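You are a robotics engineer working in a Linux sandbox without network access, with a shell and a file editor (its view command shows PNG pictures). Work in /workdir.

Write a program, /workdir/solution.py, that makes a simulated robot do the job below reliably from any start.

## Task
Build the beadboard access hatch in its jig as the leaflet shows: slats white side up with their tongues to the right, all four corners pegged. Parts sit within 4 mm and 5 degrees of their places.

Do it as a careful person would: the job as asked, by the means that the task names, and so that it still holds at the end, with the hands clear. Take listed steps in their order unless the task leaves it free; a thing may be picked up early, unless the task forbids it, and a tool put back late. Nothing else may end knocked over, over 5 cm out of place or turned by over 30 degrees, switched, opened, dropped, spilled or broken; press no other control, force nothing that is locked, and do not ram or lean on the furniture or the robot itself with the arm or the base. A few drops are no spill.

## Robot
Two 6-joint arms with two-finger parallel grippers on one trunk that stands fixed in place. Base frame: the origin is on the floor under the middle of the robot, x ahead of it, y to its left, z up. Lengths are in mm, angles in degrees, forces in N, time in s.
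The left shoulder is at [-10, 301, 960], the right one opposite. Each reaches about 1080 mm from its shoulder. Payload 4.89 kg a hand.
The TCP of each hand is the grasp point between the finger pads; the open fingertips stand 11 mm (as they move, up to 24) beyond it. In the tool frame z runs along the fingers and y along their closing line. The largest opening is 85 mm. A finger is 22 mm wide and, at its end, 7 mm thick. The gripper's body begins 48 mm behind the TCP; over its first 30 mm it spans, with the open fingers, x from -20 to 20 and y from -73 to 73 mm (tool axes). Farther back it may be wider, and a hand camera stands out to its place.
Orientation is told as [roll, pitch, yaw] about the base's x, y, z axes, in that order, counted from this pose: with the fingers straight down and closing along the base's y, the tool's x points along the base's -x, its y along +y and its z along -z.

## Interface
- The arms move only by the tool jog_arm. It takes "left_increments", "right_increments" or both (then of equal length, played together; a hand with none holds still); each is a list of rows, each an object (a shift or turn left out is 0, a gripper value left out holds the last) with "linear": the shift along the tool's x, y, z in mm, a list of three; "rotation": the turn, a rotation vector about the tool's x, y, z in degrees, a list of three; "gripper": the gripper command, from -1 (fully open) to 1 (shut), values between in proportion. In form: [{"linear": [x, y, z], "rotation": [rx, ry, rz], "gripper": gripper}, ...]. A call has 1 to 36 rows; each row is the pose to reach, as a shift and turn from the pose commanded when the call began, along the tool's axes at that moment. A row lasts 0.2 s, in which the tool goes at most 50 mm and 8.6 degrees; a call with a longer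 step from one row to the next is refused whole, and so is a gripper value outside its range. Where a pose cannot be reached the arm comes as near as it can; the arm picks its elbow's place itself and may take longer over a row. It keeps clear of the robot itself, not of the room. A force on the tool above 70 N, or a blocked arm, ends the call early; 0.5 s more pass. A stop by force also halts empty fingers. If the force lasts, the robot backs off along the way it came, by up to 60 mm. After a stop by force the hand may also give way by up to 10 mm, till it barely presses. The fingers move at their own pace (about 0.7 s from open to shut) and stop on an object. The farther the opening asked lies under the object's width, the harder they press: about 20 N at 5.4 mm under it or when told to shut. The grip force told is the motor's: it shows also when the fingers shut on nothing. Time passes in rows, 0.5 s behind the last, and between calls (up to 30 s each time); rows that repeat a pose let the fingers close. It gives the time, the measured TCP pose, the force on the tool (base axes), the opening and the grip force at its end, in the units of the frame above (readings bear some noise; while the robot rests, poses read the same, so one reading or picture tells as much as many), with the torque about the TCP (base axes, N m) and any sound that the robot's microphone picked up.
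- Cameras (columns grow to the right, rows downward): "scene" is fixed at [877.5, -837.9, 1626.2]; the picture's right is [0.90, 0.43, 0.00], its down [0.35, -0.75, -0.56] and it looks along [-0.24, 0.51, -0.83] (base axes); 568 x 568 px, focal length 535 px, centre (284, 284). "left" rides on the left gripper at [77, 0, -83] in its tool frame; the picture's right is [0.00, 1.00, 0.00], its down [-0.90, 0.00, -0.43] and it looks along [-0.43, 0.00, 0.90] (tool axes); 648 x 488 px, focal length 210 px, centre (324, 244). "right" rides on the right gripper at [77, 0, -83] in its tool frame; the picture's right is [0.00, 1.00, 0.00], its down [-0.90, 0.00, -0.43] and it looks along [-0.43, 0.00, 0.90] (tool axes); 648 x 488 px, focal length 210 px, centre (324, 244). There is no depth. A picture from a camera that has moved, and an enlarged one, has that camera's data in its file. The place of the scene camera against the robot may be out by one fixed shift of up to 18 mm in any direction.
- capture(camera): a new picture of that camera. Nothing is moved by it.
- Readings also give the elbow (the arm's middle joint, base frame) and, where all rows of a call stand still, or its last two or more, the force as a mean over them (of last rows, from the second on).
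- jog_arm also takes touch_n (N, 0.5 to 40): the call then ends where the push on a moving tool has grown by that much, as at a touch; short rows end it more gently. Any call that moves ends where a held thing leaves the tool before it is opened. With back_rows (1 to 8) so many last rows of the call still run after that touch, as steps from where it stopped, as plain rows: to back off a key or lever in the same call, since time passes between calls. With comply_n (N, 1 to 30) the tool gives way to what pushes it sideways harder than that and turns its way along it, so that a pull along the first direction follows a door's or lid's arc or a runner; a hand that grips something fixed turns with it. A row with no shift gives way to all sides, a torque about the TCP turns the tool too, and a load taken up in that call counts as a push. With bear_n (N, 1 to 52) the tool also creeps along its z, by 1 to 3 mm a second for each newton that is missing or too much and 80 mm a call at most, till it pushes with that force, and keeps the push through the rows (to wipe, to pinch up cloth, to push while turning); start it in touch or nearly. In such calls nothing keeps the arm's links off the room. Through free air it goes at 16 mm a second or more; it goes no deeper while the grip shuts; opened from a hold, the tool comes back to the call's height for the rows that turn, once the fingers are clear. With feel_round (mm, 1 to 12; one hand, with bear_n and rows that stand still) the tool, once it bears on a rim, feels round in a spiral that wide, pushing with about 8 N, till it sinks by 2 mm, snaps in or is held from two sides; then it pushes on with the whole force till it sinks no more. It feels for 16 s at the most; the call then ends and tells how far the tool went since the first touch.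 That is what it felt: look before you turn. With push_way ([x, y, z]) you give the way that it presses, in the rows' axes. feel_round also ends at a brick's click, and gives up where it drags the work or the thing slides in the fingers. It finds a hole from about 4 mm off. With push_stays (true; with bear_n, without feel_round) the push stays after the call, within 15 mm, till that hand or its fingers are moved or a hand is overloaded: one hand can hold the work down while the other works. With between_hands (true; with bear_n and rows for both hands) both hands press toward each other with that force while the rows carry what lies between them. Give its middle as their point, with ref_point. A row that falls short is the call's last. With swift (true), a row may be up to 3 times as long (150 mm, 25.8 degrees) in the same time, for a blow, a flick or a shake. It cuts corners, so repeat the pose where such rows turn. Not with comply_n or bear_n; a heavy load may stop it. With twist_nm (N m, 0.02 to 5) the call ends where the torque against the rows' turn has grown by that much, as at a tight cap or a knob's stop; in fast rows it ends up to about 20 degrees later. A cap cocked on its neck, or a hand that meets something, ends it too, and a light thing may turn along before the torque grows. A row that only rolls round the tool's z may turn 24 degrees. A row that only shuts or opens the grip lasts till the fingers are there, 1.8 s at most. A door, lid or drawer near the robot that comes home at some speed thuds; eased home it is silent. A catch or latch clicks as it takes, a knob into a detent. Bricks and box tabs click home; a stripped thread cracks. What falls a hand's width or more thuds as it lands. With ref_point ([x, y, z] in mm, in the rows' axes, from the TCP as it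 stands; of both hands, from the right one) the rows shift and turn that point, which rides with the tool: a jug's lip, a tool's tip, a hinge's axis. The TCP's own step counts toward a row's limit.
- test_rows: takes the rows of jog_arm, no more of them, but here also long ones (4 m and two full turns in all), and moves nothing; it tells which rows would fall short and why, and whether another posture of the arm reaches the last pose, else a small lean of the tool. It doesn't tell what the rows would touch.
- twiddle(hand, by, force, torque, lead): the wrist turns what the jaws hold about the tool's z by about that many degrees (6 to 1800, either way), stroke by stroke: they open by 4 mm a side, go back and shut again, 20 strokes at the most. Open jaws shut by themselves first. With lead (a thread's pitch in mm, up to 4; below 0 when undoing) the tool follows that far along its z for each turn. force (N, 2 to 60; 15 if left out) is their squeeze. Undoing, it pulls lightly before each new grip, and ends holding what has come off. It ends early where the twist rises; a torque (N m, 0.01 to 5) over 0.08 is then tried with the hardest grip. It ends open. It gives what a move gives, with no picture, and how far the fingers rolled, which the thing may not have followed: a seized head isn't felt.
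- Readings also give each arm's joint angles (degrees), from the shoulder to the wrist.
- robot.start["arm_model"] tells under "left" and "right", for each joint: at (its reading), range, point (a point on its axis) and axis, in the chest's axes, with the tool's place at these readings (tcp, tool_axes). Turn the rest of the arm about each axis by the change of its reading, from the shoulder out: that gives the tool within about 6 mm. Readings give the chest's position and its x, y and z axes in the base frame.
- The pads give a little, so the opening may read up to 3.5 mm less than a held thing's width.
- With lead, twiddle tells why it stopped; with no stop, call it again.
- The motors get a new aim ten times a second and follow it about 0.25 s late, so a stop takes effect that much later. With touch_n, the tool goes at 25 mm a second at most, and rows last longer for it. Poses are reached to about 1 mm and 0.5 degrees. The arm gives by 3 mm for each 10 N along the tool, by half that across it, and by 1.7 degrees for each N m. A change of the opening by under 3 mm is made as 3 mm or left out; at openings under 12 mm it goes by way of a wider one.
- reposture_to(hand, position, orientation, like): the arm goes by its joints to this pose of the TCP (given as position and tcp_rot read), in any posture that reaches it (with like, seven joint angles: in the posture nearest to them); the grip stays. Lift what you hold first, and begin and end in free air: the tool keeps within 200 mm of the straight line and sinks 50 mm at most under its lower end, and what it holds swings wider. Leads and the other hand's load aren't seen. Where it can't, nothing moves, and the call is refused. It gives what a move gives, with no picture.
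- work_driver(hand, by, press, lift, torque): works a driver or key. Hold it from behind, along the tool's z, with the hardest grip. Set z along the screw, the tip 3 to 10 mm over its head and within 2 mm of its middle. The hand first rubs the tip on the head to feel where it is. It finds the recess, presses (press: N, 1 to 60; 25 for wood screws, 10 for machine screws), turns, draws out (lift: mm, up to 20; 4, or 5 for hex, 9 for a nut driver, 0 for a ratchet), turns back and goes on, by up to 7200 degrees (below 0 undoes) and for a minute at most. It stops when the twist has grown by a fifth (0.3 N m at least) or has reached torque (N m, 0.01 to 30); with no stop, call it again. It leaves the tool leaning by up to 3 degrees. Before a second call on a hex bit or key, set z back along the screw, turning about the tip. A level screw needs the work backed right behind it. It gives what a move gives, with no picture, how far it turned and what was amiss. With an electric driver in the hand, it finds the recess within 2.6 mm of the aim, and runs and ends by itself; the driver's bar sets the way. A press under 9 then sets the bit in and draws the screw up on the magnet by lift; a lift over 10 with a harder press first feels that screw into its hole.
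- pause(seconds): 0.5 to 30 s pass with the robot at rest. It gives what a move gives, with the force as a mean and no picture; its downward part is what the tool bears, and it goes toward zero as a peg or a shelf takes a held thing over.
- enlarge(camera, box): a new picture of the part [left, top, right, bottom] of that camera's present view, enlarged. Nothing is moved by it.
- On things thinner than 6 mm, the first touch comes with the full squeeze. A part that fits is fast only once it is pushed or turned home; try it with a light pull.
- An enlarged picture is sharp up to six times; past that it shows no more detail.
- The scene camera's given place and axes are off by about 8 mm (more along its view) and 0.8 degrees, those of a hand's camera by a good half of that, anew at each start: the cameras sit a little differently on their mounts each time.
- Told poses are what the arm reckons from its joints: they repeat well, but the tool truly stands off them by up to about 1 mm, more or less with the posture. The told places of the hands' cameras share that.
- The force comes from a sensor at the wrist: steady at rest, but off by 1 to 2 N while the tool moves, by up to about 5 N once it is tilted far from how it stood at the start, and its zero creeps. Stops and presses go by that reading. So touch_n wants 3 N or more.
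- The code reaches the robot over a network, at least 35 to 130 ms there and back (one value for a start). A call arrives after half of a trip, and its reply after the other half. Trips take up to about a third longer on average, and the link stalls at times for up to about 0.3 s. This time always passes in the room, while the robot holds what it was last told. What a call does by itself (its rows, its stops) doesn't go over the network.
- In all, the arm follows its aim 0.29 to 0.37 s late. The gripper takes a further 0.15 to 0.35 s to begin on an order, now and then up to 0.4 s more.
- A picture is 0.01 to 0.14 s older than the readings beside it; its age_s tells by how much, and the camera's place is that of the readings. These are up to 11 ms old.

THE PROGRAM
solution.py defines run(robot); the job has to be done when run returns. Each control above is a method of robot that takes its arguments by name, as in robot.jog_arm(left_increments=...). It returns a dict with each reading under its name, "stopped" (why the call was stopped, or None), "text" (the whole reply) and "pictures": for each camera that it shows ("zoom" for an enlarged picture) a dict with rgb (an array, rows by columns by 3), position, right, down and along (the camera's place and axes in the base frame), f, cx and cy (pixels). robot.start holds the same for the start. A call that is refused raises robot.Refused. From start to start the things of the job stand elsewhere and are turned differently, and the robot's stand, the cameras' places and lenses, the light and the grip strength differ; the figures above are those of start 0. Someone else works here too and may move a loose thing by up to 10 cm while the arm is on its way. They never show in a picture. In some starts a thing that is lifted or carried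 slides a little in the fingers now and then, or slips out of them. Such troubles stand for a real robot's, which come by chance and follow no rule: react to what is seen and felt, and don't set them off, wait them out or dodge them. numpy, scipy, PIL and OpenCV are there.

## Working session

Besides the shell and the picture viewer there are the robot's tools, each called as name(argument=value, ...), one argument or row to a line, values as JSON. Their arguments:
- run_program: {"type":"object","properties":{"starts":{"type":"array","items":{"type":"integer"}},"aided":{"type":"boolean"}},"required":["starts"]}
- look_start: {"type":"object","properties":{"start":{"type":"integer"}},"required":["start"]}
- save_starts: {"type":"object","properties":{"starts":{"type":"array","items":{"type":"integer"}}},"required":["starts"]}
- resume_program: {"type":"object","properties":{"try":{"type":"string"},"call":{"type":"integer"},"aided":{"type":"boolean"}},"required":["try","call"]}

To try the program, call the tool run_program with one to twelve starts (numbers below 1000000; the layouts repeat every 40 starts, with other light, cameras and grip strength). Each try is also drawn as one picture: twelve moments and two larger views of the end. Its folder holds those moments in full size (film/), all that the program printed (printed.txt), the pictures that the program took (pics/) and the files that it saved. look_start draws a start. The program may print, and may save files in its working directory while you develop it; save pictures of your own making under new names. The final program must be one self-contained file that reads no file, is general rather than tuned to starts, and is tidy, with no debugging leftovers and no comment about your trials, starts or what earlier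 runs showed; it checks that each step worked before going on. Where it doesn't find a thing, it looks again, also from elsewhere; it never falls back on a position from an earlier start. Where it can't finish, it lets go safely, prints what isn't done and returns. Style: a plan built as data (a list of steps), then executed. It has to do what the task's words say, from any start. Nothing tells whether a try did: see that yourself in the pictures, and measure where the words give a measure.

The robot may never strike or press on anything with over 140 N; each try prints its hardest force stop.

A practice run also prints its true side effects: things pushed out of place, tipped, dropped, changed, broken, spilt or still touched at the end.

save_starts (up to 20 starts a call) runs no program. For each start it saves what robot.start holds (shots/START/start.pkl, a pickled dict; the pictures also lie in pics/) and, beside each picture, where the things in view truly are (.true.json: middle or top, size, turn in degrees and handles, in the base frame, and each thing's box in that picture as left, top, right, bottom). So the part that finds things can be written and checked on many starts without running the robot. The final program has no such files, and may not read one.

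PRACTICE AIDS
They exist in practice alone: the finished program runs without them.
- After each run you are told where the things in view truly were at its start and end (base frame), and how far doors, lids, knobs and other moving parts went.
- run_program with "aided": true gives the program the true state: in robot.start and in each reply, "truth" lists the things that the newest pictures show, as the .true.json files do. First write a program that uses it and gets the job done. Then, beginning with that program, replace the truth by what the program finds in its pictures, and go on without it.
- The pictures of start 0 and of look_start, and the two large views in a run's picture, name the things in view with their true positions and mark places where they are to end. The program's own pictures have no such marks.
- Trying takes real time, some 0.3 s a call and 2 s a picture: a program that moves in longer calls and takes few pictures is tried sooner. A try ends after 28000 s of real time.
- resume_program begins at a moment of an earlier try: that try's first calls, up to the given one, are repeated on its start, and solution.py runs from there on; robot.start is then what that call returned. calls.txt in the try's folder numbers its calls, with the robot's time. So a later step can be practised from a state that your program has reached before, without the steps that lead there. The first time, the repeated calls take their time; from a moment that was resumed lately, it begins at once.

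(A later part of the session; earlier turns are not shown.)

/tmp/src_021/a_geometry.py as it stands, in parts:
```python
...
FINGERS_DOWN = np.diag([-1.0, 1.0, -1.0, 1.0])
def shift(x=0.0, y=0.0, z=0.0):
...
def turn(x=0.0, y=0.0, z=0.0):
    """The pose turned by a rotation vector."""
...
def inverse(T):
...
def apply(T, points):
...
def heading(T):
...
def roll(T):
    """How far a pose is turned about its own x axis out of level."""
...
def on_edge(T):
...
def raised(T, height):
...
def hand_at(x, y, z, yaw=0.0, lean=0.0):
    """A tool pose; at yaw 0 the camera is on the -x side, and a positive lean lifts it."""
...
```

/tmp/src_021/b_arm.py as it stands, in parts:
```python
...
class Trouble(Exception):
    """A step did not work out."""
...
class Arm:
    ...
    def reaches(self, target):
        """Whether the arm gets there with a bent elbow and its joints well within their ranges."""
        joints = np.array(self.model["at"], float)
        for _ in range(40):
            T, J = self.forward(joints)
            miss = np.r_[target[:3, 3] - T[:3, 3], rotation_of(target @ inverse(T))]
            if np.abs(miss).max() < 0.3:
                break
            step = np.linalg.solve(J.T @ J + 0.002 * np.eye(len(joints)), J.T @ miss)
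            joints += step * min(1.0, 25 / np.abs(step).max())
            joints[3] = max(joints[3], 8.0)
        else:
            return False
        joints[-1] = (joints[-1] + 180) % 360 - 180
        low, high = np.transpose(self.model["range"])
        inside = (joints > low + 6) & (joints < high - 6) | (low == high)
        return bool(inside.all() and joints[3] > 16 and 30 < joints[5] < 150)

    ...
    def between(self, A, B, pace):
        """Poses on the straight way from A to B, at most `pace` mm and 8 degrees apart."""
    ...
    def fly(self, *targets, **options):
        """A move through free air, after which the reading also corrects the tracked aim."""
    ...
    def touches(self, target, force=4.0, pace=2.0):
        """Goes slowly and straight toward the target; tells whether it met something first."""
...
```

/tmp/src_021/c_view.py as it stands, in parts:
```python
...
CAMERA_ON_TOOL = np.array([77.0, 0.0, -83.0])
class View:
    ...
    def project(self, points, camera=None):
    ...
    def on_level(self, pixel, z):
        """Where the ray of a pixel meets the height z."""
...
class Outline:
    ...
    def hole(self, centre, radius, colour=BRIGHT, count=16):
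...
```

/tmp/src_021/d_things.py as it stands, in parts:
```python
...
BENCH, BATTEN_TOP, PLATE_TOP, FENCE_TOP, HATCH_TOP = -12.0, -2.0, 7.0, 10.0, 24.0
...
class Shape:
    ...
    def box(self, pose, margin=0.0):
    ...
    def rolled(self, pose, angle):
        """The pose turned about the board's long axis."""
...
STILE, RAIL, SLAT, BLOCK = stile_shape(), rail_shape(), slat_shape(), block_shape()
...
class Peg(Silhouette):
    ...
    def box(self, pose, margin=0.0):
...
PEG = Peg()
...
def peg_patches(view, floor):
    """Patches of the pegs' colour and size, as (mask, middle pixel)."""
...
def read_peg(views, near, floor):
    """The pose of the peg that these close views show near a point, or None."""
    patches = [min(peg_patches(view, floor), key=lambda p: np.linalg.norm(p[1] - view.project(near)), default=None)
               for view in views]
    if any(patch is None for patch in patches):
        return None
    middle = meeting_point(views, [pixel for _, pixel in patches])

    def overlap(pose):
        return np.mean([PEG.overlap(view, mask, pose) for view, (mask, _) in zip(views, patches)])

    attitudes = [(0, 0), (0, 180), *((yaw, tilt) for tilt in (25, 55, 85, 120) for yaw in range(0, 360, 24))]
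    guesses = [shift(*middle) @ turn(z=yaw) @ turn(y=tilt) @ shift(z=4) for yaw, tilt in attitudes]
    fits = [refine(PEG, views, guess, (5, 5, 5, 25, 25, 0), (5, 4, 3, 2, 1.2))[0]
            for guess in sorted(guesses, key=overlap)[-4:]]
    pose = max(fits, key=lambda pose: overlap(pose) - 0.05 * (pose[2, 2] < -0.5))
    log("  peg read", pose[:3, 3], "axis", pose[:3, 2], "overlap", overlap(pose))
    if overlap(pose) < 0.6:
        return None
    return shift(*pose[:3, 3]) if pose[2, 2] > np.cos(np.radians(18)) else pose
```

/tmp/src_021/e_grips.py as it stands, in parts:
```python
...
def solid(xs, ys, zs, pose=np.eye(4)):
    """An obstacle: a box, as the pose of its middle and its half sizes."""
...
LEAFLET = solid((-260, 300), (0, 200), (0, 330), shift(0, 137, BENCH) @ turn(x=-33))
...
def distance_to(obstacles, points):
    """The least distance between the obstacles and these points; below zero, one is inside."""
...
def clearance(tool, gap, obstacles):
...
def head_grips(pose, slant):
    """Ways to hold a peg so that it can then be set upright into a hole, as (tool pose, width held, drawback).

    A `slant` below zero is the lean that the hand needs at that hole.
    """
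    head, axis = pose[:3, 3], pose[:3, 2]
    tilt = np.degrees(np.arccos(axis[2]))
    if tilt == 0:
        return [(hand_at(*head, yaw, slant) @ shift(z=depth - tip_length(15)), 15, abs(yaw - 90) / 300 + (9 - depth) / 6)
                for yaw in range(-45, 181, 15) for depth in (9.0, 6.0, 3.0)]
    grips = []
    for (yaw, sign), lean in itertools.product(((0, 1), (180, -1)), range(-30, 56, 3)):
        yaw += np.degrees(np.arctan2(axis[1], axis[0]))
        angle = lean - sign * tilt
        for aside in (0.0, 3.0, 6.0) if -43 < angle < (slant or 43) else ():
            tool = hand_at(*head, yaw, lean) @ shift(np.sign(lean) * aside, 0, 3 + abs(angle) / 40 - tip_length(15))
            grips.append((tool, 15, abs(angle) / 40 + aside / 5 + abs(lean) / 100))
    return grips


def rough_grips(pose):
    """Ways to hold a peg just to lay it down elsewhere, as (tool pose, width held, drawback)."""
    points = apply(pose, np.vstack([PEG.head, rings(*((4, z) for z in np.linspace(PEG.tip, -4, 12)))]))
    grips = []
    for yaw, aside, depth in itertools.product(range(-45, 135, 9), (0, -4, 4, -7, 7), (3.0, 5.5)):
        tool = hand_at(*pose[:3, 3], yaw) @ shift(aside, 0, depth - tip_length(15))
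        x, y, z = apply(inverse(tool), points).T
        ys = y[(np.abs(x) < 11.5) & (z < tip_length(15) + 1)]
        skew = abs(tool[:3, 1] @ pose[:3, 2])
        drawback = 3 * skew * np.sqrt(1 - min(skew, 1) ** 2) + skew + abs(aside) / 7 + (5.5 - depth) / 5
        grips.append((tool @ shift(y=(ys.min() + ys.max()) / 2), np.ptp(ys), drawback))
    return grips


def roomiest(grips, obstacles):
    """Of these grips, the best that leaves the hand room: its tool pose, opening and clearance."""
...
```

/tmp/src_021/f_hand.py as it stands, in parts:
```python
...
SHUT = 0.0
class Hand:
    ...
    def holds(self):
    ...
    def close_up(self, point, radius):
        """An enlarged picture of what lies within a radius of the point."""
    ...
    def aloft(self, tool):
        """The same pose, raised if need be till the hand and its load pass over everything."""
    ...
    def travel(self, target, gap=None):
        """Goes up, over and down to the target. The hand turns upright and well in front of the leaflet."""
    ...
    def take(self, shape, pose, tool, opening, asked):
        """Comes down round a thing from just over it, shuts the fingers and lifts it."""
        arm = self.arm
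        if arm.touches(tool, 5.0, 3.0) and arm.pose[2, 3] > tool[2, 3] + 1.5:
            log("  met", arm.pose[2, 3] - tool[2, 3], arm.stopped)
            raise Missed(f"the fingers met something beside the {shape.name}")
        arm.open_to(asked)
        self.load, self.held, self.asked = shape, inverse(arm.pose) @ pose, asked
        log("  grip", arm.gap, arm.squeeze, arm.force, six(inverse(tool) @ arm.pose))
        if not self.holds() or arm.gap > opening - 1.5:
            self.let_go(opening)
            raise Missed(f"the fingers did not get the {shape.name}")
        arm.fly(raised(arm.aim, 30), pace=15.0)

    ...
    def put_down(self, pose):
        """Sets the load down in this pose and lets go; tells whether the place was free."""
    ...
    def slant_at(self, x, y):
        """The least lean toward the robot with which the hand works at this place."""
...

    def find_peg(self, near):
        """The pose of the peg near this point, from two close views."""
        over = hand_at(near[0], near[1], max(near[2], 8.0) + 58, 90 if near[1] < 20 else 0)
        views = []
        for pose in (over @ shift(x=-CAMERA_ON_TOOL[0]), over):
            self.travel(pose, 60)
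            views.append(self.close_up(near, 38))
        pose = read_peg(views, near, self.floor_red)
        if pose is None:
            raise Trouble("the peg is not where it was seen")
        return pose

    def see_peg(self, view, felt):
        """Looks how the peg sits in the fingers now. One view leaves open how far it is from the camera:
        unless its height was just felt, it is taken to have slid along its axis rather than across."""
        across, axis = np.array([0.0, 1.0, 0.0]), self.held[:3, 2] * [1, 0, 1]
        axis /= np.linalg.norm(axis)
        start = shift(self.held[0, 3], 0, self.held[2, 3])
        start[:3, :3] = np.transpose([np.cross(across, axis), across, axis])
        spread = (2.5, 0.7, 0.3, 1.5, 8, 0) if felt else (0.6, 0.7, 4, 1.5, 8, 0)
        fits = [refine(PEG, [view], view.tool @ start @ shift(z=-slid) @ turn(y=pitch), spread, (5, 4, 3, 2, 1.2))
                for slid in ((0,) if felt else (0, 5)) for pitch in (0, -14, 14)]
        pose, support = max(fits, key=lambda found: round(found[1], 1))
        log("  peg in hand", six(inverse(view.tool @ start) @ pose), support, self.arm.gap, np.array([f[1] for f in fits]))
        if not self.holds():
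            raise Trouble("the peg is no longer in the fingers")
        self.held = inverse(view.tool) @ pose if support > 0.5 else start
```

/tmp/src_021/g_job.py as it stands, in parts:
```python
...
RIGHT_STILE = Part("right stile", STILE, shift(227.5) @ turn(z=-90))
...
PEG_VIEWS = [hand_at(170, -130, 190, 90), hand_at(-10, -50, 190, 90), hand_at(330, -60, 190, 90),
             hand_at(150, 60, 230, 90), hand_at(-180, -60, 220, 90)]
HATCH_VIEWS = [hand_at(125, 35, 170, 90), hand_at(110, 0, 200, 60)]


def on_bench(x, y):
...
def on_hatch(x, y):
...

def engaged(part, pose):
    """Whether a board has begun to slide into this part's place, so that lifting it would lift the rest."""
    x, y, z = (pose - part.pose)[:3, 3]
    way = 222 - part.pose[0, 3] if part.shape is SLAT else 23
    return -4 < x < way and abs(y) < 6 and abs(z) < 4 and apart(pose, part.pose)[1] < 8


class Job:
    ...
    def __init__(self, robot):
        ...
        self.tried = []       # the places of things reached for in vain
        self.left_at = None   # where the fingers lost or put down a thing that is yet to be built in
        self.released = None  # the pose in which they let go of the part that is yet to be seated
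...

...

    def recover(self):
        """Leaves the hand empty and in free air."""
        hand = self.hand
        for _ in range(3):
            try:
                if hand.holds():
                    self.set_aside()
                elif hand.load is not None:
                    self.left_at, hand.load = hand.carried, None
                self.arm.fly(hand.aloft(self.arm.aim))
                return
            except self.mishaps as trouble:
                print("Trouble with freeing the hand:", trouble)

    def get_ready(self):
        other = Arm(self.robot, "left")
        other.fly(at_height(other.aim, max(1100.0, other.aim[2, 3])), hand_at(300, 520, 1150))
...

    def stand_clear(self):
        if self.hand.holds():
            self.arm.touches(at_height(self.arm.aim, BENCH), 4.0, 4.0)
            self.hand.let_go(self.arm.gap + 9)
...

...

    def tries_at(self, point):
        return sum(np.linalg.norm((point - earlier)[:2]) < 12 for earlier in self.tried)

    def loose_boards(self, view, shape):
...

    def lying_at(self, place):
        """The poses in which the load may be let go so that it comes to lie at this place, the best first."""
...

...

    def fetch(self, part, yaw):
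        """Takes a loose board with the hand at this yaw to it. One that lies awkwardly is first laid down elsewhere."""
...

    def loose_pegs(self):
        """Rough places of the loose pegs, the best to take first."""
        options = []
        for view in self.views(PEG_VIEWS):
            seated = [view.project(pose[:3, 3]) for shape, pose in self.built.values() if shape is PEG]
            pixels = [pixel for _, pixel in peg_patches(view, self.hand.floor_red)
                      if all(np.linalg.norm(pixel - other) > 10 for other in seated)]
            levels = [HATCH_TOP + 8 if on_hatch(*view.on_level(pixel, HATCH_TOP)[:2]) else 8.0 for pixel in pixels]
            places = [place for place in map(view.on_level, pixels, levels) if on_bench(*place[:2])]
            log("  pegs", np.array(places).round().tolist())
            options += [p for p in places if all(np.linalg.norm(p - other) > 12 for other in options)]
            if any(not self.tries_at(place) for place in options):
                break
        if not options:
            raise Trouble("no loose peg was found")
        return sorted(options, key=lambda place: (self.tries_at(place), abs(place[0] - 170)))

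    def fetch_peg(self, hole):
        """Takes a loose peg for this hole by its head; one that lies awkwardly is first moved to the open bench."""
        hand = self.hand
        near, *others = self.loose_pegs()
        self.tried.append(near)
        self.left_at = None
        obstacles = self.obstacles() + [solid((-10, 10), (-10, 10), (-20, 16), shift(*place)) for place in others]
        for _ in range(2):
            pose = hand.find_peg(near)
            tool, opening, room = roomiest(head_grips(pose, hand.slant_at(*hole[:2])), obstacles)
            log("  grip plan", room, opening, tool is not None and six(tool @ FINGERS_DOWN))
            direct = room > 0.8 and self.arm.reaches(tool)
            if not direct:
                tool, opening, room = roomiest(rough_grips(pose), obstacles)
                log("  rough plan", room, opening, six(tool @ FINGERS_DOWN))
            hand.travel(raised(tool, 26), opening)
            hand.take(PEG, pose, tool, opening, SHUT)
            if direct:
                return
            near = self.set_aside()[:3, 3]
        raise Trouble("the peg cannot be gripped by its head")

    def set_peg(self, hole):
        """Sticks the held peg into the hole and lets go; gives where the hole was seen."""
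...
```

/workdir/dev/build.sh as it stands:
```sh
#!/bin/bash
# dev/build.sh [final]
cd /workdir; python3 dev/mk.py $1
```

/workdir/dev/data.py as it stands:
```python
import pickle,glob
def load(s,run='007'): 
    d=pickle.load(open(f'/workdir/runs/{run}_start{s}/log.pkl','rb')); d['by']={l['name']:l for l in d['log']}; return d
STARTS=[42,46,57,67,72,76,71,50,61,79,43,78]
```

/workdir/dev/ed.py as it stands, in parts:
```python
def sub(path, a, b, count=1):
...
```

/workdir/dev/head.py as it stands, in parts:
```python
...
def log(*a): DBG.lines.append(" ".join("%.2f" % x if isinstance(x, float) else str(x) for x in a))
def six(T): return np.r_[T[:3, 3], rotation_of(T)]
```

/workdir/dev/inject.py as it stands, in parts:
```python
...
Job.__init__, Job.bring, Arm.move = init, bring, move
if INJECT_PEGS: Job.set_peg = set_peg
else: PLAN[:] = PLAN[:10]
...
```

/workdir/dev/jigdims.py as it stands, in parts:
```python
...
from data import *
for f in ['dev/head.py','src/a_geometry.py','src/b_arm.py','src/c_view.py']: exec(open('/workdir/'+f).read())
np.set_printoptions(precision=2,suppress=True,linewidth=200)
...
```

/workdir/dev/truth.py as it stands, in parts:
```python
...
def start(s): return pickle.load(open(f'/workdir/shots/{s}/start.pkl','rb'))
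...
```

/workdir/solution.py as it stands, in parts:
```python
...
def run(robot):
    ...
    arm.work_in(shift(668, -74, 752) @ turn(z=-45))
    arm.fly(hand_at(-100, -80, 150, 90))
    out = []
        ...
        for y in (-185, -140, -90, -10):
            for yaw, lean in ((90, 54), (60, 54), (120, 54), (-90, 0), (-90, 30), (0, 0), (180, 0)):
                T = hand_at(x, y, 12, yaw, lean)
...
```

```bash
cd /workdir; python3 - <<'EOF'
import pickle,re,numpy as np
np.set_printoptions(precision=0,suppress=True,linewidth=200)
R=pickle.load(open('runs/025_start2/reach.pkl','rb'))
n=0
for x,y,yaw,lean,ok,j,r in R:
    bad='fall short' in r['text'] and 'would fall short: none' not in r['text'] or 'REFUSED' in r['text']
    if ok and bad: print(x,y,yaw,lean,j,re.sub(r'right hand would fall short: ','',r['text'])[:130])
    n+= (not ok and not bad)
print(n,'refused by my model though reached'); print([r[-1]['text'] for r in R if r[4]][-1])
print('lean54 ok:',[(x,y,yaw,round(j[3])) for x,y,yaw,lean,ok,j,r in R if lean==54 and ok and 'short:' not in r['text'] and j[3]>125])
EOF
```

```text
-200 -185 -90 0 [ 31.  25.   0. 126. 150.  90. 166.] row 23, 24 (row 23: joint 6 at its end (1 is at the shoulder); short by 2.0 mm and 19.0 degrees; another posture of the arm reache
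-200 -185 -90 30 [ 26.  33.   0. 143. 205.  81. 163.] row 27, 28 (row 27: joint 6 at its end (1 is at the shoulder); short by 2.0 mm and 18.0 degrees; another posture of the arm reache
-200 -140 -90 0 [ 32.  28.   0. 118. 147.  90. 167.] row 23, 24 (row 23: joint 6 at its end (1 is at the shoulder); short by 1.0 mm and 18.0 degrees; another posture of the arm reache
-200 -140 -90 30 [ 28.  34.   0. 136. 199.  82. 165.] row 27, 28 (row 27: joint 6 at its end (1 is at the shoulder); short by 1.0 mm and 17.0 degrees; another posture of the arm reache
-200 -90 -90 0 [ 33.  33.   0. 110. 143.  90. 168.] row 23, 24 (row 23: joint 6 at its end (1 is at the shoulder); short by 1.0 mm and 17.0 degrees; another posture of the arm reache
-200 -90 -90 30 [ 30.  36.   0. 128. 194.  83. 167.] row 27, 28 (row 27: joint 6 at its end (1 is at the shoulder); short by 1.0 mm and 16.0 degrees; another posture of the arm reache
-200 -10 -90 30 [ 32.  41.   0. 115. 185.  84. 169.] row 27, 28 (row 27: joint 6 at its end (1 is at the shoulder); short by 1.0 mm and 14.0 degrees; another posture of the arm reache
-160 -185 -90 0 [ 26.  25.   0. 126. 150.  90. 161.] row 23, 24 (row 23: joint 6 at its end (1 is at the shoulder); short by 1.0 mm and 23.0 degrees; another posture of the arm reache
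-160 -185 -90 30 [ 20.  33.   0. 144. 204.  78. 158.] row 27, 28 (row 27: joint 6 at its end (1 is at the shoulder); short by 1.0 mm and 24.0 degrees; another posture of the arm reache
-160 -140 -90 0 [ 28.  28.   0. 118. 147.  90. 163.] row 23, 24 (row 23: joint 6 at its end (1 is at the shoulder); short by 1.0 mm and 22.0 degrees; another posture of the arm reache
-160 -140 -90 30 [ 23.  34.   0. 136. 198.  79. 160.] row 27, 28 (row 27: joint 6 at its end (1 is at the shoulder); short by 1.0 mm and 22.0 degrees; another posture of the arm reache
-160 -90 -90 0 [ 29.  33.   0. 110. 143.  90. 164.] row 23, 24 (row 23: joint 6 at its end (1 is at the shoulder); short by 1.0 mm and 20.0 degrees; another posture of the arm reache
-160 -90 -90 30 [ 25.  36.   0. 128. 193.  80. 163.] row 27, 28 (row 27: joint 6 at its end (1 is at the shoulder); short by 1.0 mm and 20.0 degrees; another posture of the arm reache
-160 -10 -90 0 [ 31.  40.   0.  95. 135.  90. 166.] row 23, 24 (row 23: joint 6 at its end (1 is at the shoulder); short by 2.0 mm and 19.0 degrees; another posture of the arm reache
-160 -10 -90 30 [ 28.  41.   0. 115. 184.  82. 165.] row 27, 28 (row 27: joint 6 at its end (1 is at the shoulder); short by 2.0 mm and 18.0 degrees; another posture of the arm reache
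-120 -185 -90 0 [ 22.  25.   0. 125. 150.  90. 157.] row 23, 24 (row 23: joint 6 at its end (1 is at the shoulder); short by 2.0 mm and 27.0 degrees; another posture of the arm reache
-120 -185 -90 30 [ 14.  32.   0. 143. 201.  75. 152.] row 27, 28 (row 27: joint 6 at its end (1 is at the shoulder); short by 1.0 mm and 28.0 degrees; another posture of the arm reache
-120 -140 -90 0 [ 24.  29.   0. 118. 146.  90. 159.] row 23, 24 (row 23: joint 6 at its end (1 is at the shoulder); short by 1.0 mm and 26.0 degrees; another posture of the arm reache
-120 -140 -90 30 [ 17.  34.   0. 136. 197.  77. 156.] row 27, 28 (row 27: joint 6 at its end (1 is at the shoulder); short by 2.0 mm and 26.0 degrees; another posture of the arm reache
-120 -90 -90 0 [ 25.  33.   0. 109. 142.  90. 160.] row 23, 24 (row 23: joint 6 at its end (1 is at the shoulder); short by 2.0 mm and 24.0 degrees; another posture of the arm reache
-120 -90 -90 30 [ 20.  36.   0. 128. 191.  78. 158.] row 27, 28 (row 27: joint 6 at its end (1 is at the shoulder); short by 1.0 mm and 24.0 degrees; another posture of the arm reache
-120 -10 -90 0 [ 28.  41.   0.  94. 135.  90. 163.] row 23, 24 (row 23: joint 6 at its end (1 is at the shoulder); short by 1.0 mm and 21.0 degrees; another posture of the arm reache
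-120 -10 -90 30 [ 24.  41.   0. 114. 183.  80. 162.] row 27, 28 (row 27: joint 6 at its end (1 is at the shoulder); short by 1.0 mm and 22.0 degrees; another posture of the arm reache
-60 -185 -90 0 [ 15.  26.   0. 123. 149.  90. 150.] row 23, 24 (row 23: joint 6 at its end (1 is at the shoulder); short by 2.0 mm and 34.0 degrees; another posture of the arm reache
-60 -185 -90 30 [  6.  32.   0. 141. 197.  72. 145.] row 27, 28 (row 27: joint 6 at its end (1 is at the shoulder); short by 3.0 mm and 34.0 degrees; another posture of the arm reache
-60 -140 -90 0 [ 18.  30.   0. 116. 146.  90. 153.] row 23, 24 (row 23: joint 6 at its end (1 is at the shoulder); short by 1.0 mm and 32.0 degrees; another posture of the arm reache
-60 -140 -90 30 [ 10.  34.   0. 134. 193.  73. 149.] row 27, 28 (row 27: joint 6 at its end (1 is at the shoulder); short by 2.0 mm and 32.0 degrees; another posture of the arm reache
-60 -90 -90 0 [ 20.  34.   0. 107. 141.  90. 155.] row 23, 24 (row 23: joint 6 at its end (1 is at the shoulder); short by 2.0 mm and 30.0 degrees; another posture of the arm reache
-60 -90 -90 30 [ 14.  36.   0. 126. 188.  75. 152.] row 27, 28 (row 27: joint 6 at its end (1 is at the shoulder); short by 1.0 mm and 29.0 degrees; another posture of the arm reache
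-60 -10 -90 0 [ 23.  41.   0.  93. 134.  90. 158.] row 23, 24 (row 23: joint 6 at its end (1 is at the shoulder); short by 2.0 mm and 26.0 degrees; another posture of the arm reache
-60 -10 -90 30 [ 18.  41.   0. 113. 181.  77. 156.] row 27, 28 (row 27: joint 6 at its end (1 is at the shoulder); short by 2.0 mm and 26.0 degrees; another posture of the arm reache
0 -185 -90 0 [  9.  27.   0. 120. 148.  90. 144.] row 23, 24 (row 23: joint 6 at its end (1 is at the shoulder); short by 2.0 mm and 40.0 degrees; another posture of the arm reache
0 -185 -90 30 [ -1.  32.   0. 137. 191.  69. 139.] row 27, 28 (row 27: joint 6 at its end (1 is at the shoulder); short by 2.0 mm and 41.0 degrees; another posture of the arm reache
0 -140 -90 0 [ 12.  31.   0. 113. 144.  90. 147.] row 23, 24 (row 23: joint 6 at its end (1 is at the shoulder); short by 2.0 mm and 37.0 degrees; another posture of the arm reache
0 -140 -90 30 [  4.  34.   0. 131. 188.  71. 143.] row 27, 28 (row 27: joint 6 at its end (1 is at the shoulder); short by 2.0 mm and 38.0 degrees; another posture of the arm reache
0 -90 -90 0 [ 15.  35.   0. 105. 140.  90. 150.] row 23, 24 (row 23: joint 6 at its end (1 is at the shoulder); short by 1.0 mm and 35.0 degrees; another posture of the arm reache
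0 -90 -90 30 [  8.  37.   0. 123. 185.  72. 147.] row 27, 28 (row 27: joint 6 at its end (1 is at the shoulder); short by 3.0 mm and 34.0 degrees; another posture of the arm reache
0 -10 -90 0 [ 18.  43.   0.  90. 133.  90. 153.] row 23, 24 (row 23: joint 6 at its end (1 is at the shoulder); short by 1.0 mm and 32.0 degrees; another posture of the arm reache
0 -10 -90 30 [ 13.  42.   0. 110. 178.  74. 151.] row 27, 28 (row 27: joint 6 at its end (1 is at the shoulder); short by 1.0 mm and 31.0 degrees; another posture of the arm reache
125 -185 -90 0 [ -1.  32.   0. 111. 143.  90. 134.] row 23, 24 (row 23: joint 6 at its end (1 is at the shoulder); short by 3.0 mm and 50.0 degrees; another posture of the arm reache
125 -185 -90 30 [-11.  34.   0. 127. 178.  65. 128.] row 27, 28 (row 27: joint 6 at its end (1 is at the shoulder); short by 2.0 mm and 51.0 degrees; another posture of the arm reache
125 -140 -90 0 [  2.  36.   0. 104. 140.  90. 137.] row 23, 24 (row 23: joint 6 at its end (1 is at the shoulder); short by 3.0 mm and 47.0 degrees; another posture of the arm reache
125 -140 -90 30 [ -7.  37.   0. 121. 177.  67. 132.] row 27, 28 (row 27: joint 6 at its end (1 is at the shoulder); short by 2.0 mm and 47.0 degrees; another posture of the arm reache
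125 -90 -90 0 [  5.  40.   0.  96. 136.  90. 140.] row 23, 24 (row 23: joint 6 at its end (1 is at the shoulder); short by 3.0 mm and 44.0 degrees; another posture of the arm reache
125 -90 -90 30 [ -3.  40.   0. 114. 174.  68. 136.] row 27, 28 (row 27: joint 6 at its end (1 is at the shoulder); short by 3.0 mm and 44.0 degrees; another posture of the arm reache
125 -10 -90 0 [  9.  47.   0.  81. 128.  90. 144.] row 23, 24 (row 23: joint 6 at its end (1 is at the shoulder); short by 2.0 mm and 40.0 degrees; another posture of the arm reache
125 -10 -90 30 [  3.  45.   0. 101. 169.  70. 142.] row 27, 28 (row 27: joint 6 at its end (1 is at the shoulder); short by 2.0 mm and 40.0 degrees; another posture of the arm reache
1 refused by my model though reached
every row is in reach
lean54 ok: []
```

```bash
cd /workdir; sed -i 's/arm.fly(hand_at(-100, -80, 150, 90))/arm.fly(hand_at(-100, -80, 150, 0))/; s/for yaw, lean in ((90, 54), (60, 54), (120, 54), (-90, 0), (-90, 30), (0, 0), (180, 0)):/for yaw, lean in ((-90, 54), (-75, 54), (-45, 54), (-110, 54), (0, 54)):/' solution.py; grep -c 'hand_at(-100, -80, 150, 0)' solution.py
```

```text
1
```

run_program(
  starts=[2],
  aided=true,
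)

```text
start 2: the program ran to its end; ended at 23 s after 163 calls; force stops 0; side effects: none; picture: runs/026_start2/film.png
truly, at the start (base frame, mm): grooved stile middle [407.0, -55.0, 752.0], turned 42.0 degrees; tenoned rail middle [565.0, 37.0, 752.0], turned -44.0 degrees; grooved stile middle [481.0, -14.0, 752.0], turned 45.0 degrees; tenoned rail middle [590.0, 136.0, 752.0], turned 143.0 degrees; beadboard slat middle [783.0, -458.0, 751.0], turned 38.0 degrees; button peg middle [595.0, -247.0, 762.0], turned -45.0 degrees; beadboard slat middle [931.0, -447.0, 755.0], turned 45.0 degrees; button peg middle [634.0, -255.0, 757.0], turned 71.0 degrees; beadboard slat middle [986.0, -393.0, 755.0], turned 45.0 degrees; button peg middle [537.0, -253.0, 757.0], turned 14.0 degrees; beadboard slat middle [1077.0, -303.0, 751.0], turned 44.0 degrees; button peg middle [583.0, -297.0, 757.0], turned -33.0 degrees; leaflet middle [865.0, 75.0, 873.0], turned -45.0 degrees
truly, at the end (base frame, mm): grooved stile middle [407.0, -55.0, 752.0], turned 42.0 degrees; tenoned rail middle [565.0, 37.0, 752.0], turned -44.0 degrees; grooved stile middle [481.0, -14.0, 752.0], turned 45.0 degrees; tenoned rail middle [590.0, 136.0, 752.0], turned 143.0 degrees; beadboard slat middle [783.0, -458.0, 751.0], turned 38.0 degrees; button peg middle [595.0, -247.0, 762.0], turned -45.0 degrees; beadboard slat middle [931.0, -447.0, 755.0], turned 45.0 degrees; button peg middle [634.0, -255.0, 757.0], turned 71.0 degrees; beadboard slat middle [986.0, -393.0, 755.0], turned 45.0 degrees; button peg middle [537.0, -253.0, 757.0], turned 14.0 degrees; beadboard slat middle [1077.0, -303.0, 751.0], turned 44.0 degrees; button peg middle [583.0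, -297.0, 757.0], turned -33.0 degrees; leaflet middle [865.0, 75.0, 873.0], turned -45.0 degrees
```

```bash
cd /workdir; python3 - <<'EOF'
import pickle,re,numpy as np
np.set_printoptions(precision=0,suppress=True,linewidth=200)
R=pickle.load(open('runs/026_start2/reach.pkl','rb'))
good=[]
for x,y,yaw,lean,ok,j,r in R:
    bad='every row' not in r['text']
    if ok and bad: print(x,y,yaw,j,re.sub(r'.*\(row \d+: ','',r['text'])[:70])
    if ok and not bad: good.append((round(j[3]),round(j[4]),x,y,yaw))
print(sorted(good)[-12:])
for yaw in (-90,-45):
  print(yaw)
  for y in (-10,-90,-140,-185): print(y,' '.join('%d%d:%3d'%(ok,'every row' in r['text'],j[3]) for x,yy,ya,lean,ok,j,r in R if yy==y and ya==yaw))
EOF
```

```text
-280 -185 -75 [ 27.  57.   0. 146. 251.  64. 159.] the arm would meet the robot's body; short by 27.0 mm and 0.0 degrees;
-280 -185 -110 [ 50.  54.   0. 139. 244. 110. 195.] REFUSED the rows must be a list of 1 to 36 entries
-280 -140 -110 [ 49.  53.   0. 133. 237. 110. 195.] REFUSED the rows must be a list of 1 to 36 entries
-280 -90 -110 [ 49.  52.   0. 126. 230. 109. 195.] REFUSED the rows must be a list of 1 to 36 entries
-280 -10 -110 [ 48.  54.   0. 114. 219. 109. 194.] REFUSED the rows must be a list of 1 to 36 entries
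-240 -185 -75 [ 19.  57.   0. 147. 250.  58. 153.] the arm would meet the robot's body; short by 8.0 mm and 0.0 degrees; 
-240 -10 -110 [ 44.  54.   0. 115. 222. 105. 191.] REFUSED the rows must be a list of 1 to 36 entries
-200 -185 -90 [ 21.  58.   0. 146. 256.  71. 165.] the arm would meet the robot's body; short by 19.0 mm and 0.0 degrees;
[(142, 232, 0, -185, -90), (142, 248, 0, -185, -110), (144, 190, -200, -185, -45), (144, 220, -60, -185, -75), (145, 201, -240, -185, -45), (145, 211, -280, -185, -45), (145, 242, -60, -185, -90), (146, 250, -120, -185, -90), (147, 233, -120, -185, -75), (147, 240, -160, -185, -75), (147, 246, -200, -185, -75), (147, 254, -160, -185, -90)]
-90
-10 00:117 01:119 01:119 11:119 11:119 11:117 11:115 11:106
-90 01:130 01:131 01:132 11:132 11:132 11:130 11:127 11:118
-140 00:137 00:138 11:139 11:139 11:139 11:138 11:135 11:125
-185 00:143 00:145 10:146 11:146 11:146 11:144 11:141 11:131
-45
-10 11:115 11:115 11:114 11:113 11:112 11:108 11:103 11: 89
-90 11:128 11:128 11:128 11:127 11:125 11:120 11:115 11:100
-140 11:137 11:137 11:136 11:134 11:132 11:127 11:121 11:106
-185 11:144 11:144 11:143 11:141 11:139 11:133 11:127 11:110
```

```bash
cd /workdir; dev/build.sh final; cat dev/env.py | head -40; ls shots | tr '\n' ' '; ls dev | tr '\n' ' '; python3 - <<'EOF'
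import pickle,numpy as np
s=pickle.load(open('/workdir/shots/17/start.pkl','rb')); m=s['arm_model']['right']; print(np.round(m['point']),m['at'],s['chest position'])
EOF
```

```text
1756 lines
import sys,glob,time; sys.path.insert(0,'/workdir/dev')
from data import *
for f in ['/workdir/dev/head.py']+sorted(glob.glob('/workdir/src/[a-z]_*.py')): exec(compile(open(f).read(),f,'exec'))
np.set_printoptions(precision=2,suppress=True,linewidth=200)
def draw(view,items,scale=2,show_mask=True):
    im=view.rgb.copy()
    if show_mask: im[view.clear<0.5]=im[view.clear<0.5]*0.6+[50,0,50]
    im=cv2.resize(im.clip(0,255).astype(np.uint8),None,fx=scale,fy=scale,interpolation=cv2.INTER_CUBIC)
    for o,pose,*c in items:
        p=o.facing(view,pose,1)[0] if hasattr(o,'facing') else o
        for q in view.project(apply(pose,p)): cv2.circle(im,tuple(np.round((q*scale-0.5).clip(-999,9999)*16).astype(int).tolist()),16,c[0] if c else (255,0,0),-1,cv2.LINE_AA,4)
    return im
def save(ims,cols=2,path='/tmp/m.png'):
    ims=list(ims)
    while len(ims)%cols: ims.append(np.zeros_like(ims[0]))
    cv2.imwrite(path,np.vstack([np.hstack(ims[k:k+cols]) for k in range(0,len(ims),cols)])[...,::-1])
def calibrated(s):
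    d=load(s); l=d['by']['survey']; v=View(l['pic'],l['tool'],85)
    J=jig_in(v,752)
    mk=lambda n,J,m=np.eye(4): View(d['by'][n]['pic'],inverse(J)@d['by'][n]['tool'],85,J,m)
    V=[mk(n,J) for n in ['cal0','cal1','cal2','cal3']]
    x,sup=fit(JIG,V,lambda x:shift(*x[:3])@turn(z=x[3]),[20,20,10,3,6,6,6,1,1,1],[14,8,4,3,2,1.5],mount=lambda x:nudge(x[4:]))
    J=J@shift(*x[:3])@turn(z=x[3])
    return d,J,x,sup,{n:mk(n,J,nudge(x[4:])) for n in d['by']}
def views(run):
    d=pickle.load(open(glob.glob(f'/workdir/runs/{run}*/dbg.pkl')[0],'rb')); out=[]
    for e in d['views']:
        v=View.__new__(View); v.__dict__.update(e); v.rgb=v.rgb.astype(np.float32); v.light=v.rgb**GAMMA; v.clear=v.clear.astype(np.float32); out.append(v)
    return out
def small(im,f): return cv2.resize(im,None,fx=f,fy=f,interpolation=cv2.INTER_AREA)
0 1 10 11 12 13 14 15 16 17 18 19 2 20 21 22 23 24 25 26 27 28 29 3 30 31 32 33 34 35 36 37 38 39 4 5 6 7 8 9 a_tmp.py ba0.py build.sh collect.py data.py drops.py e_tmp.py ed.py env.py final_head.py head.py inject.py jigdims.py l.sh lay.py lint.py meas.py mk.py mont.py reach.py s.sh show.py slatdata.py t1.py t2.py t3.py t4.py t5.py t6.py t_bars.py t_drop.py t_drop2.py t_hover.py t_stats.py t_surv.py truth.py x0.py x1.py [[  60. -420.    0.]
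 [  75. -283.    0.]
 [  75. -283.    0.]
 [ 160. -424.  413.]
 [ 545. -465.  353.]
 [ 559. -339.  353.]
 [ 658. -349.  253.]] [-6.11, 13.61, 0.0, 85.16, 98.79, 90.01, -6.16] [-0.0, 0.0, 960.1]
```

```bash
cd /workdir; cat > dev/e_tmp.py <<'EOF'
from ed import *
sub('b_arm.py', '''        """Whether the arm gets there with a bent elbow and its joints well within their ranges."""''',
 '''        """Whether the arm gets there with a bent elbow, an unfolded wrist and its joints well within their ranges."""''')
sub('b_arm.py', "joints[3] > 16 and 30", "joints[3] > 16 and joints[4] < 238 and 30")

sub('f_hand.py', '''        if arm.touches(tool, 5.0, 3.0) and arm.pose[2, 3] > tool[2, 3] + 1.5:
''', '''        touched = arm.touches(tool, 5.0, 3.0)
        if arm.pose[2, 3] > tool[2, 3] + (1.5 if touched else 5.0):
''')
sub('f_hand.py', 'the fingers met something beside the {shape.name}', 'the fingers did not get down round the {shape.name}')
between('f_hand.py', '    def find_peg(', '    def see_peg(', '''    def find_peg(self, near):
        """The pose of the peg near this point, from two close views; None if they show none."""
        over = hand_at(near[0], near[1], max(near[2], 8.0) + 58, 90 if near[1] < 20 else 0)
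        views = []
        for pose in (over @ shift(x=-CAMERA_ON_TOOL[0]), over):
            self.travel(pose, 60)
            views.append(self.close_up(near, 38))
        return read_peg(views, near, self.floor_red)

''')
sub('d_things.py', '''        return None
    return shift(*pose[:3, 3]) if''', '''        return None
    pose = raised(pose, max(0.0, BENCH - apply(pose, PEG.head)[:, 2].min()))
    return shift(*pose[:3, 3]) if''')
sub('e_grips.py', '''range(-45, 135, 9), (0, -4, 4, -7, 7), (3.0, 5.5)):''', '''range(-45, 135, 9), (0, -4, 4, -7, 7), depths):''')
sub('e_grips.py', '''    grips = []
    for yaw, aside, depth in''', '''    depths = (5.5, 3.0, -12.0) if pose[2, 2] < -0.97 else (5.5, 3.0)  # one on its head may be held by its tip
    grips = []
    for yaw, aside, depth in''')

sub('g_job.py', '''HATCH_VIEWS = [hand_at(125, 35, 170, 90), hand_at(110, 0, 200, 60)]
''', '''HATCH_VIEWS = [hand_at(125, 35, 170, 90), hand_at(110, 0, 200, 60)]
HEAD_WAY = -60.0  # the heading of a lying peg with which the leaning hand best gets at its head
''')
sub('g_job.py', '''        self.left_at = None   # where the''', '''        self.strewn = []      # the places where loose pegs were seen or put down
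        self.left_at = None   # where the''')
between('g_job.py', '    def recover(', '    def get_ready(', '''    def recover(self):
        """Leaves the hand empty and in free air."""
        hand = self.hand
        for put_away in (self.set_aside, self.set_aside, self.stand_clear):
            try:
                if hand.load is not None:
                    self.left_at = hand.carried
                if hand.holds():
                    put_away()
                hand.load = None
                self.arm.fly(hand.aloft(self.arm.aim))
                return
            except self.mishaps as trouble:
                print("Trouble with freeing the hand:", trouble)

''')
sub('g_job.py', '''    def stand_clear(self):
''', '''    def stand_clear(self):
        """Sets down on the spot what the fingers may hold, and lifts the hand."""
''')
sub('g_job.py', '''    def tries_at(self, point):
        return sum(np.linalg.norm((point - earlier)[:2]) < 12 for earlier in self.tried)
''', '''    def tries_at(self, point):
        return count_near(self.tried, point, 12)
''')
sub('g_job.py', '''def engaged(part, pose):''', '''def count_near(points, point, radius):
    return sum(np.linalg.norm((point - other)[:2]) < radius for other in points)


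def engaged(part, pose):''')
between('g_job.py', '    def lying_at(', '    def fetch(', '''    def free_places(self, shape):
        """Where a thing of this shape may be put down, the best first."""
        def drawback(spot):
            tool = hand_at(*spot[:2, 3], 14, HEAD_WAY, 54)
            handy = self.arm.reaches(tool) and clearance(tool, 27, self.obstacles()) > 0
            return count_near(self.strewn, spot[:3, 3], 55) > 0, not handy, abs(spot[1, 3] + 80)

        places = [pose for kind, pose in self.vacated[::-1] if kind is not SLAT or shape is SLAT]
        if shape is PEG:
            return sorted((place @ shift(x) for place in places for x in (0, -70, 70)), key=drawback)
        return places + [shift(260) @ turn(z=90)] * (RIGHT_STILE.name not in self.built)

    def lying_at(self, place):
        """The poses in which the load may be let go so that it comes to lie at this place, the best first."""
        hand = self.hand
        if hand.load is PEG:  # as nearly lying as may be
            pose = min((hand_at(0, 0, 0, 0, lean) @ hand.held for lean in range(0, 46, 15)), key=lambda T: abs(T[2, 2] - 0.15))
            pose = turn(z=HEAD_WAY - np.degrees(np.arctan2(pose[1, 2], pose[0, 2]))) @ pose
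            poses = [shift(*(place - pose)[:3, 3]) @ pose]
        elif on_edge(hand.carried):  # tipped so far that it falls flat
            poses = [hand.load.rolled(place @ shift(y=8 * side), roll(hand.carried) + 50 * side) for side in (1, -1)]
        else:
            poses = [place @ turn(x=roll(hand.carried))]
        return [raised(pose, place[2, 3] - hand.load.box(pose)[:, 2].min()) for pose in poses]

    def set_aside(self):
        """Puts what the fingers hold down where a board has lain."""
        hand, shape = self.hand, self.hand.load
        for place in self.free_places(shape):
            place = place @ turn(z=180 * (abs(heading(inverse(place) @ hand.carried)) > 90))
            for pose in self.lying_at(place):
                tool = pose @ inverse(hand.held)
                if clearance(tool, 24, [LEAFLET]) > 0 and self.arm.reaches(hand.aloft(tool)) and hand.put_down(pose):
                    self.left_at = pose
                    self.strewn += [pose[:3, 3]] * (shape is PEG)
                    return
        raise Trouble(f"there is no room to put the {shape.name} down")

''')
between('g_job.py', '    def loose_pegs(', '    def set_peg(', '''    def loose_pegs(self):
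        """Rough places of loose pegs, each with those of the pegs seen with it; any reached for in vain come last."""
        later = []
        for view in self.views(PEG_VIEWS):
            seated = [view.project(pose[:3, 3]) for shape, pose in self.built.values() if shape is PEG]
            pixels = [pixel for _, pixel in peg_patches(view, self.hand.floor_red) if not count_near(seated, pixel, 10)]
            levels = [HATCH_TOP + 8 if on_hatch(*view.on_level(pixel, HATCH_TOP)[:2]) else 8.0 for pixel in pixels]
            places = [place for place in map(view.on_level, pixels, levels) if on_bench(*place[:2])]
            log("  pegs", np.array(places).round().tolist())
            self.strewn += places
            for place in sorted(places, key=lambda place: abs(place[0] - 170)):
                option = place, [other for other in places if other is not place]
                if self.tries_at(place):
                    later.append(option)
                else:
                    yield option
        yield from sorted(later, key=lambda option: self.tries_at(option[0]))

    def choose_peg(self):
        """The first loose peg that a close look confirms: its pose and the obstacles round it."""
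        for near, others in self.loose_pegs():
            self.tried.append(near)
            pose = self.hand.find_peg(near)
            if pose is not None and distance_to(self.obstacles(), pose[None, :3, 3]) > -3:
                self.left_at = None
                others = [place for place in others if not count_near([place], pose[:3, 3], 12)]
                return pose, self.obstacles() + [solid((-10, 10), (-10, 10), (-20, 16), shift(*place)) for place in others]
        raise Trouble("no loose peg was found")

    def fetch_peg(self, hole):
        """Takes a loose peg for this hole by its head; one that lies awkwardly is first moved to the open bench."""
        hand = self.hand
        pose, obstacles = self.choose_peg()
        for _ in range(3):
            tool, opening, room = roomiest(head_grips(pose, hand.slant_at(*hole[:2])), obstacles)
            log("  grip plan", room, opening, tool is not None and six(tool @ FINGERS_DOWN))
            direct = room > 0.8 and self.arm.reaches(tool) and count_near(self.tried, pose[:3, 3], 20) != 3
            if not direct:
                tool, opening, room = roomiest(rough_grips(pose), obstacles)
                log("  rough plan", room, opening, six(tool @ FINGERS_DOWN))
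            hand.travel(raised(tool, 26), opening)
            hand.take(PEG, pose, tool, opening, SHUT)
            if direct:
                return
            self.set_aside()
            pose = hand.find_peg(self.left_at[:3, 3])
            if pose is None:
                raise Trouble("the peg is not where it was put down")
        raise Trouble("the peg cannot be gripped by its head")

''')
EOF
cd dev; python3 e_tmp.py; cd ..; grep -n 'set_aside()' src/*.py; dev/build.sh final; python3 dev/lint.py
```

```text
src/g_job.py:233:            self.set_aside()
src/g_job.py:449:            self.set_aside()
1785 lines
unused in anywhere {'y'}
unused def run
unused in facing {'reach'}
longest line 129 over 130: 0
```

```bash
cd /workdir; cat > dev/e_tmp.py <<'EOF'
from ed import *
sub('g_job.py', "count_near(self.tried, pose[:3, 3], 20) != 3", "count_near(self.tried, pose[:3, 3], 20) < 3")
sub('g_job.py', '''"""Takes a loose peg for this hole by its head; one that lies awkwardly is first moved to the open bench."""''',
'''"""Takes a peg for this hole by its head; one that lies awkwardly or was missed twice is first moved elsewhere."""''')
EOF
cd dev; python3 e_tmp.py; cd ..; sed -i 's/^if INJECT_PEGS: Job.set_peg = set_peg$/if INJECT_PEGS: Job.set_peg, Job.bring = set_peg, _bring/' dev/inject.py; dev/build.sh injectpegs; tail -5 solution.py
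```

```text
1911 lines
Job.__init__, Job.bring, Arm.move = init, bring, move
if INJECT_PEGS: Job.set_peg, Job.bring = set_peg, _bring
else: PLAN[:] = PLAN[:10]
def run(robot):
    _run(Proxy(robot))
```

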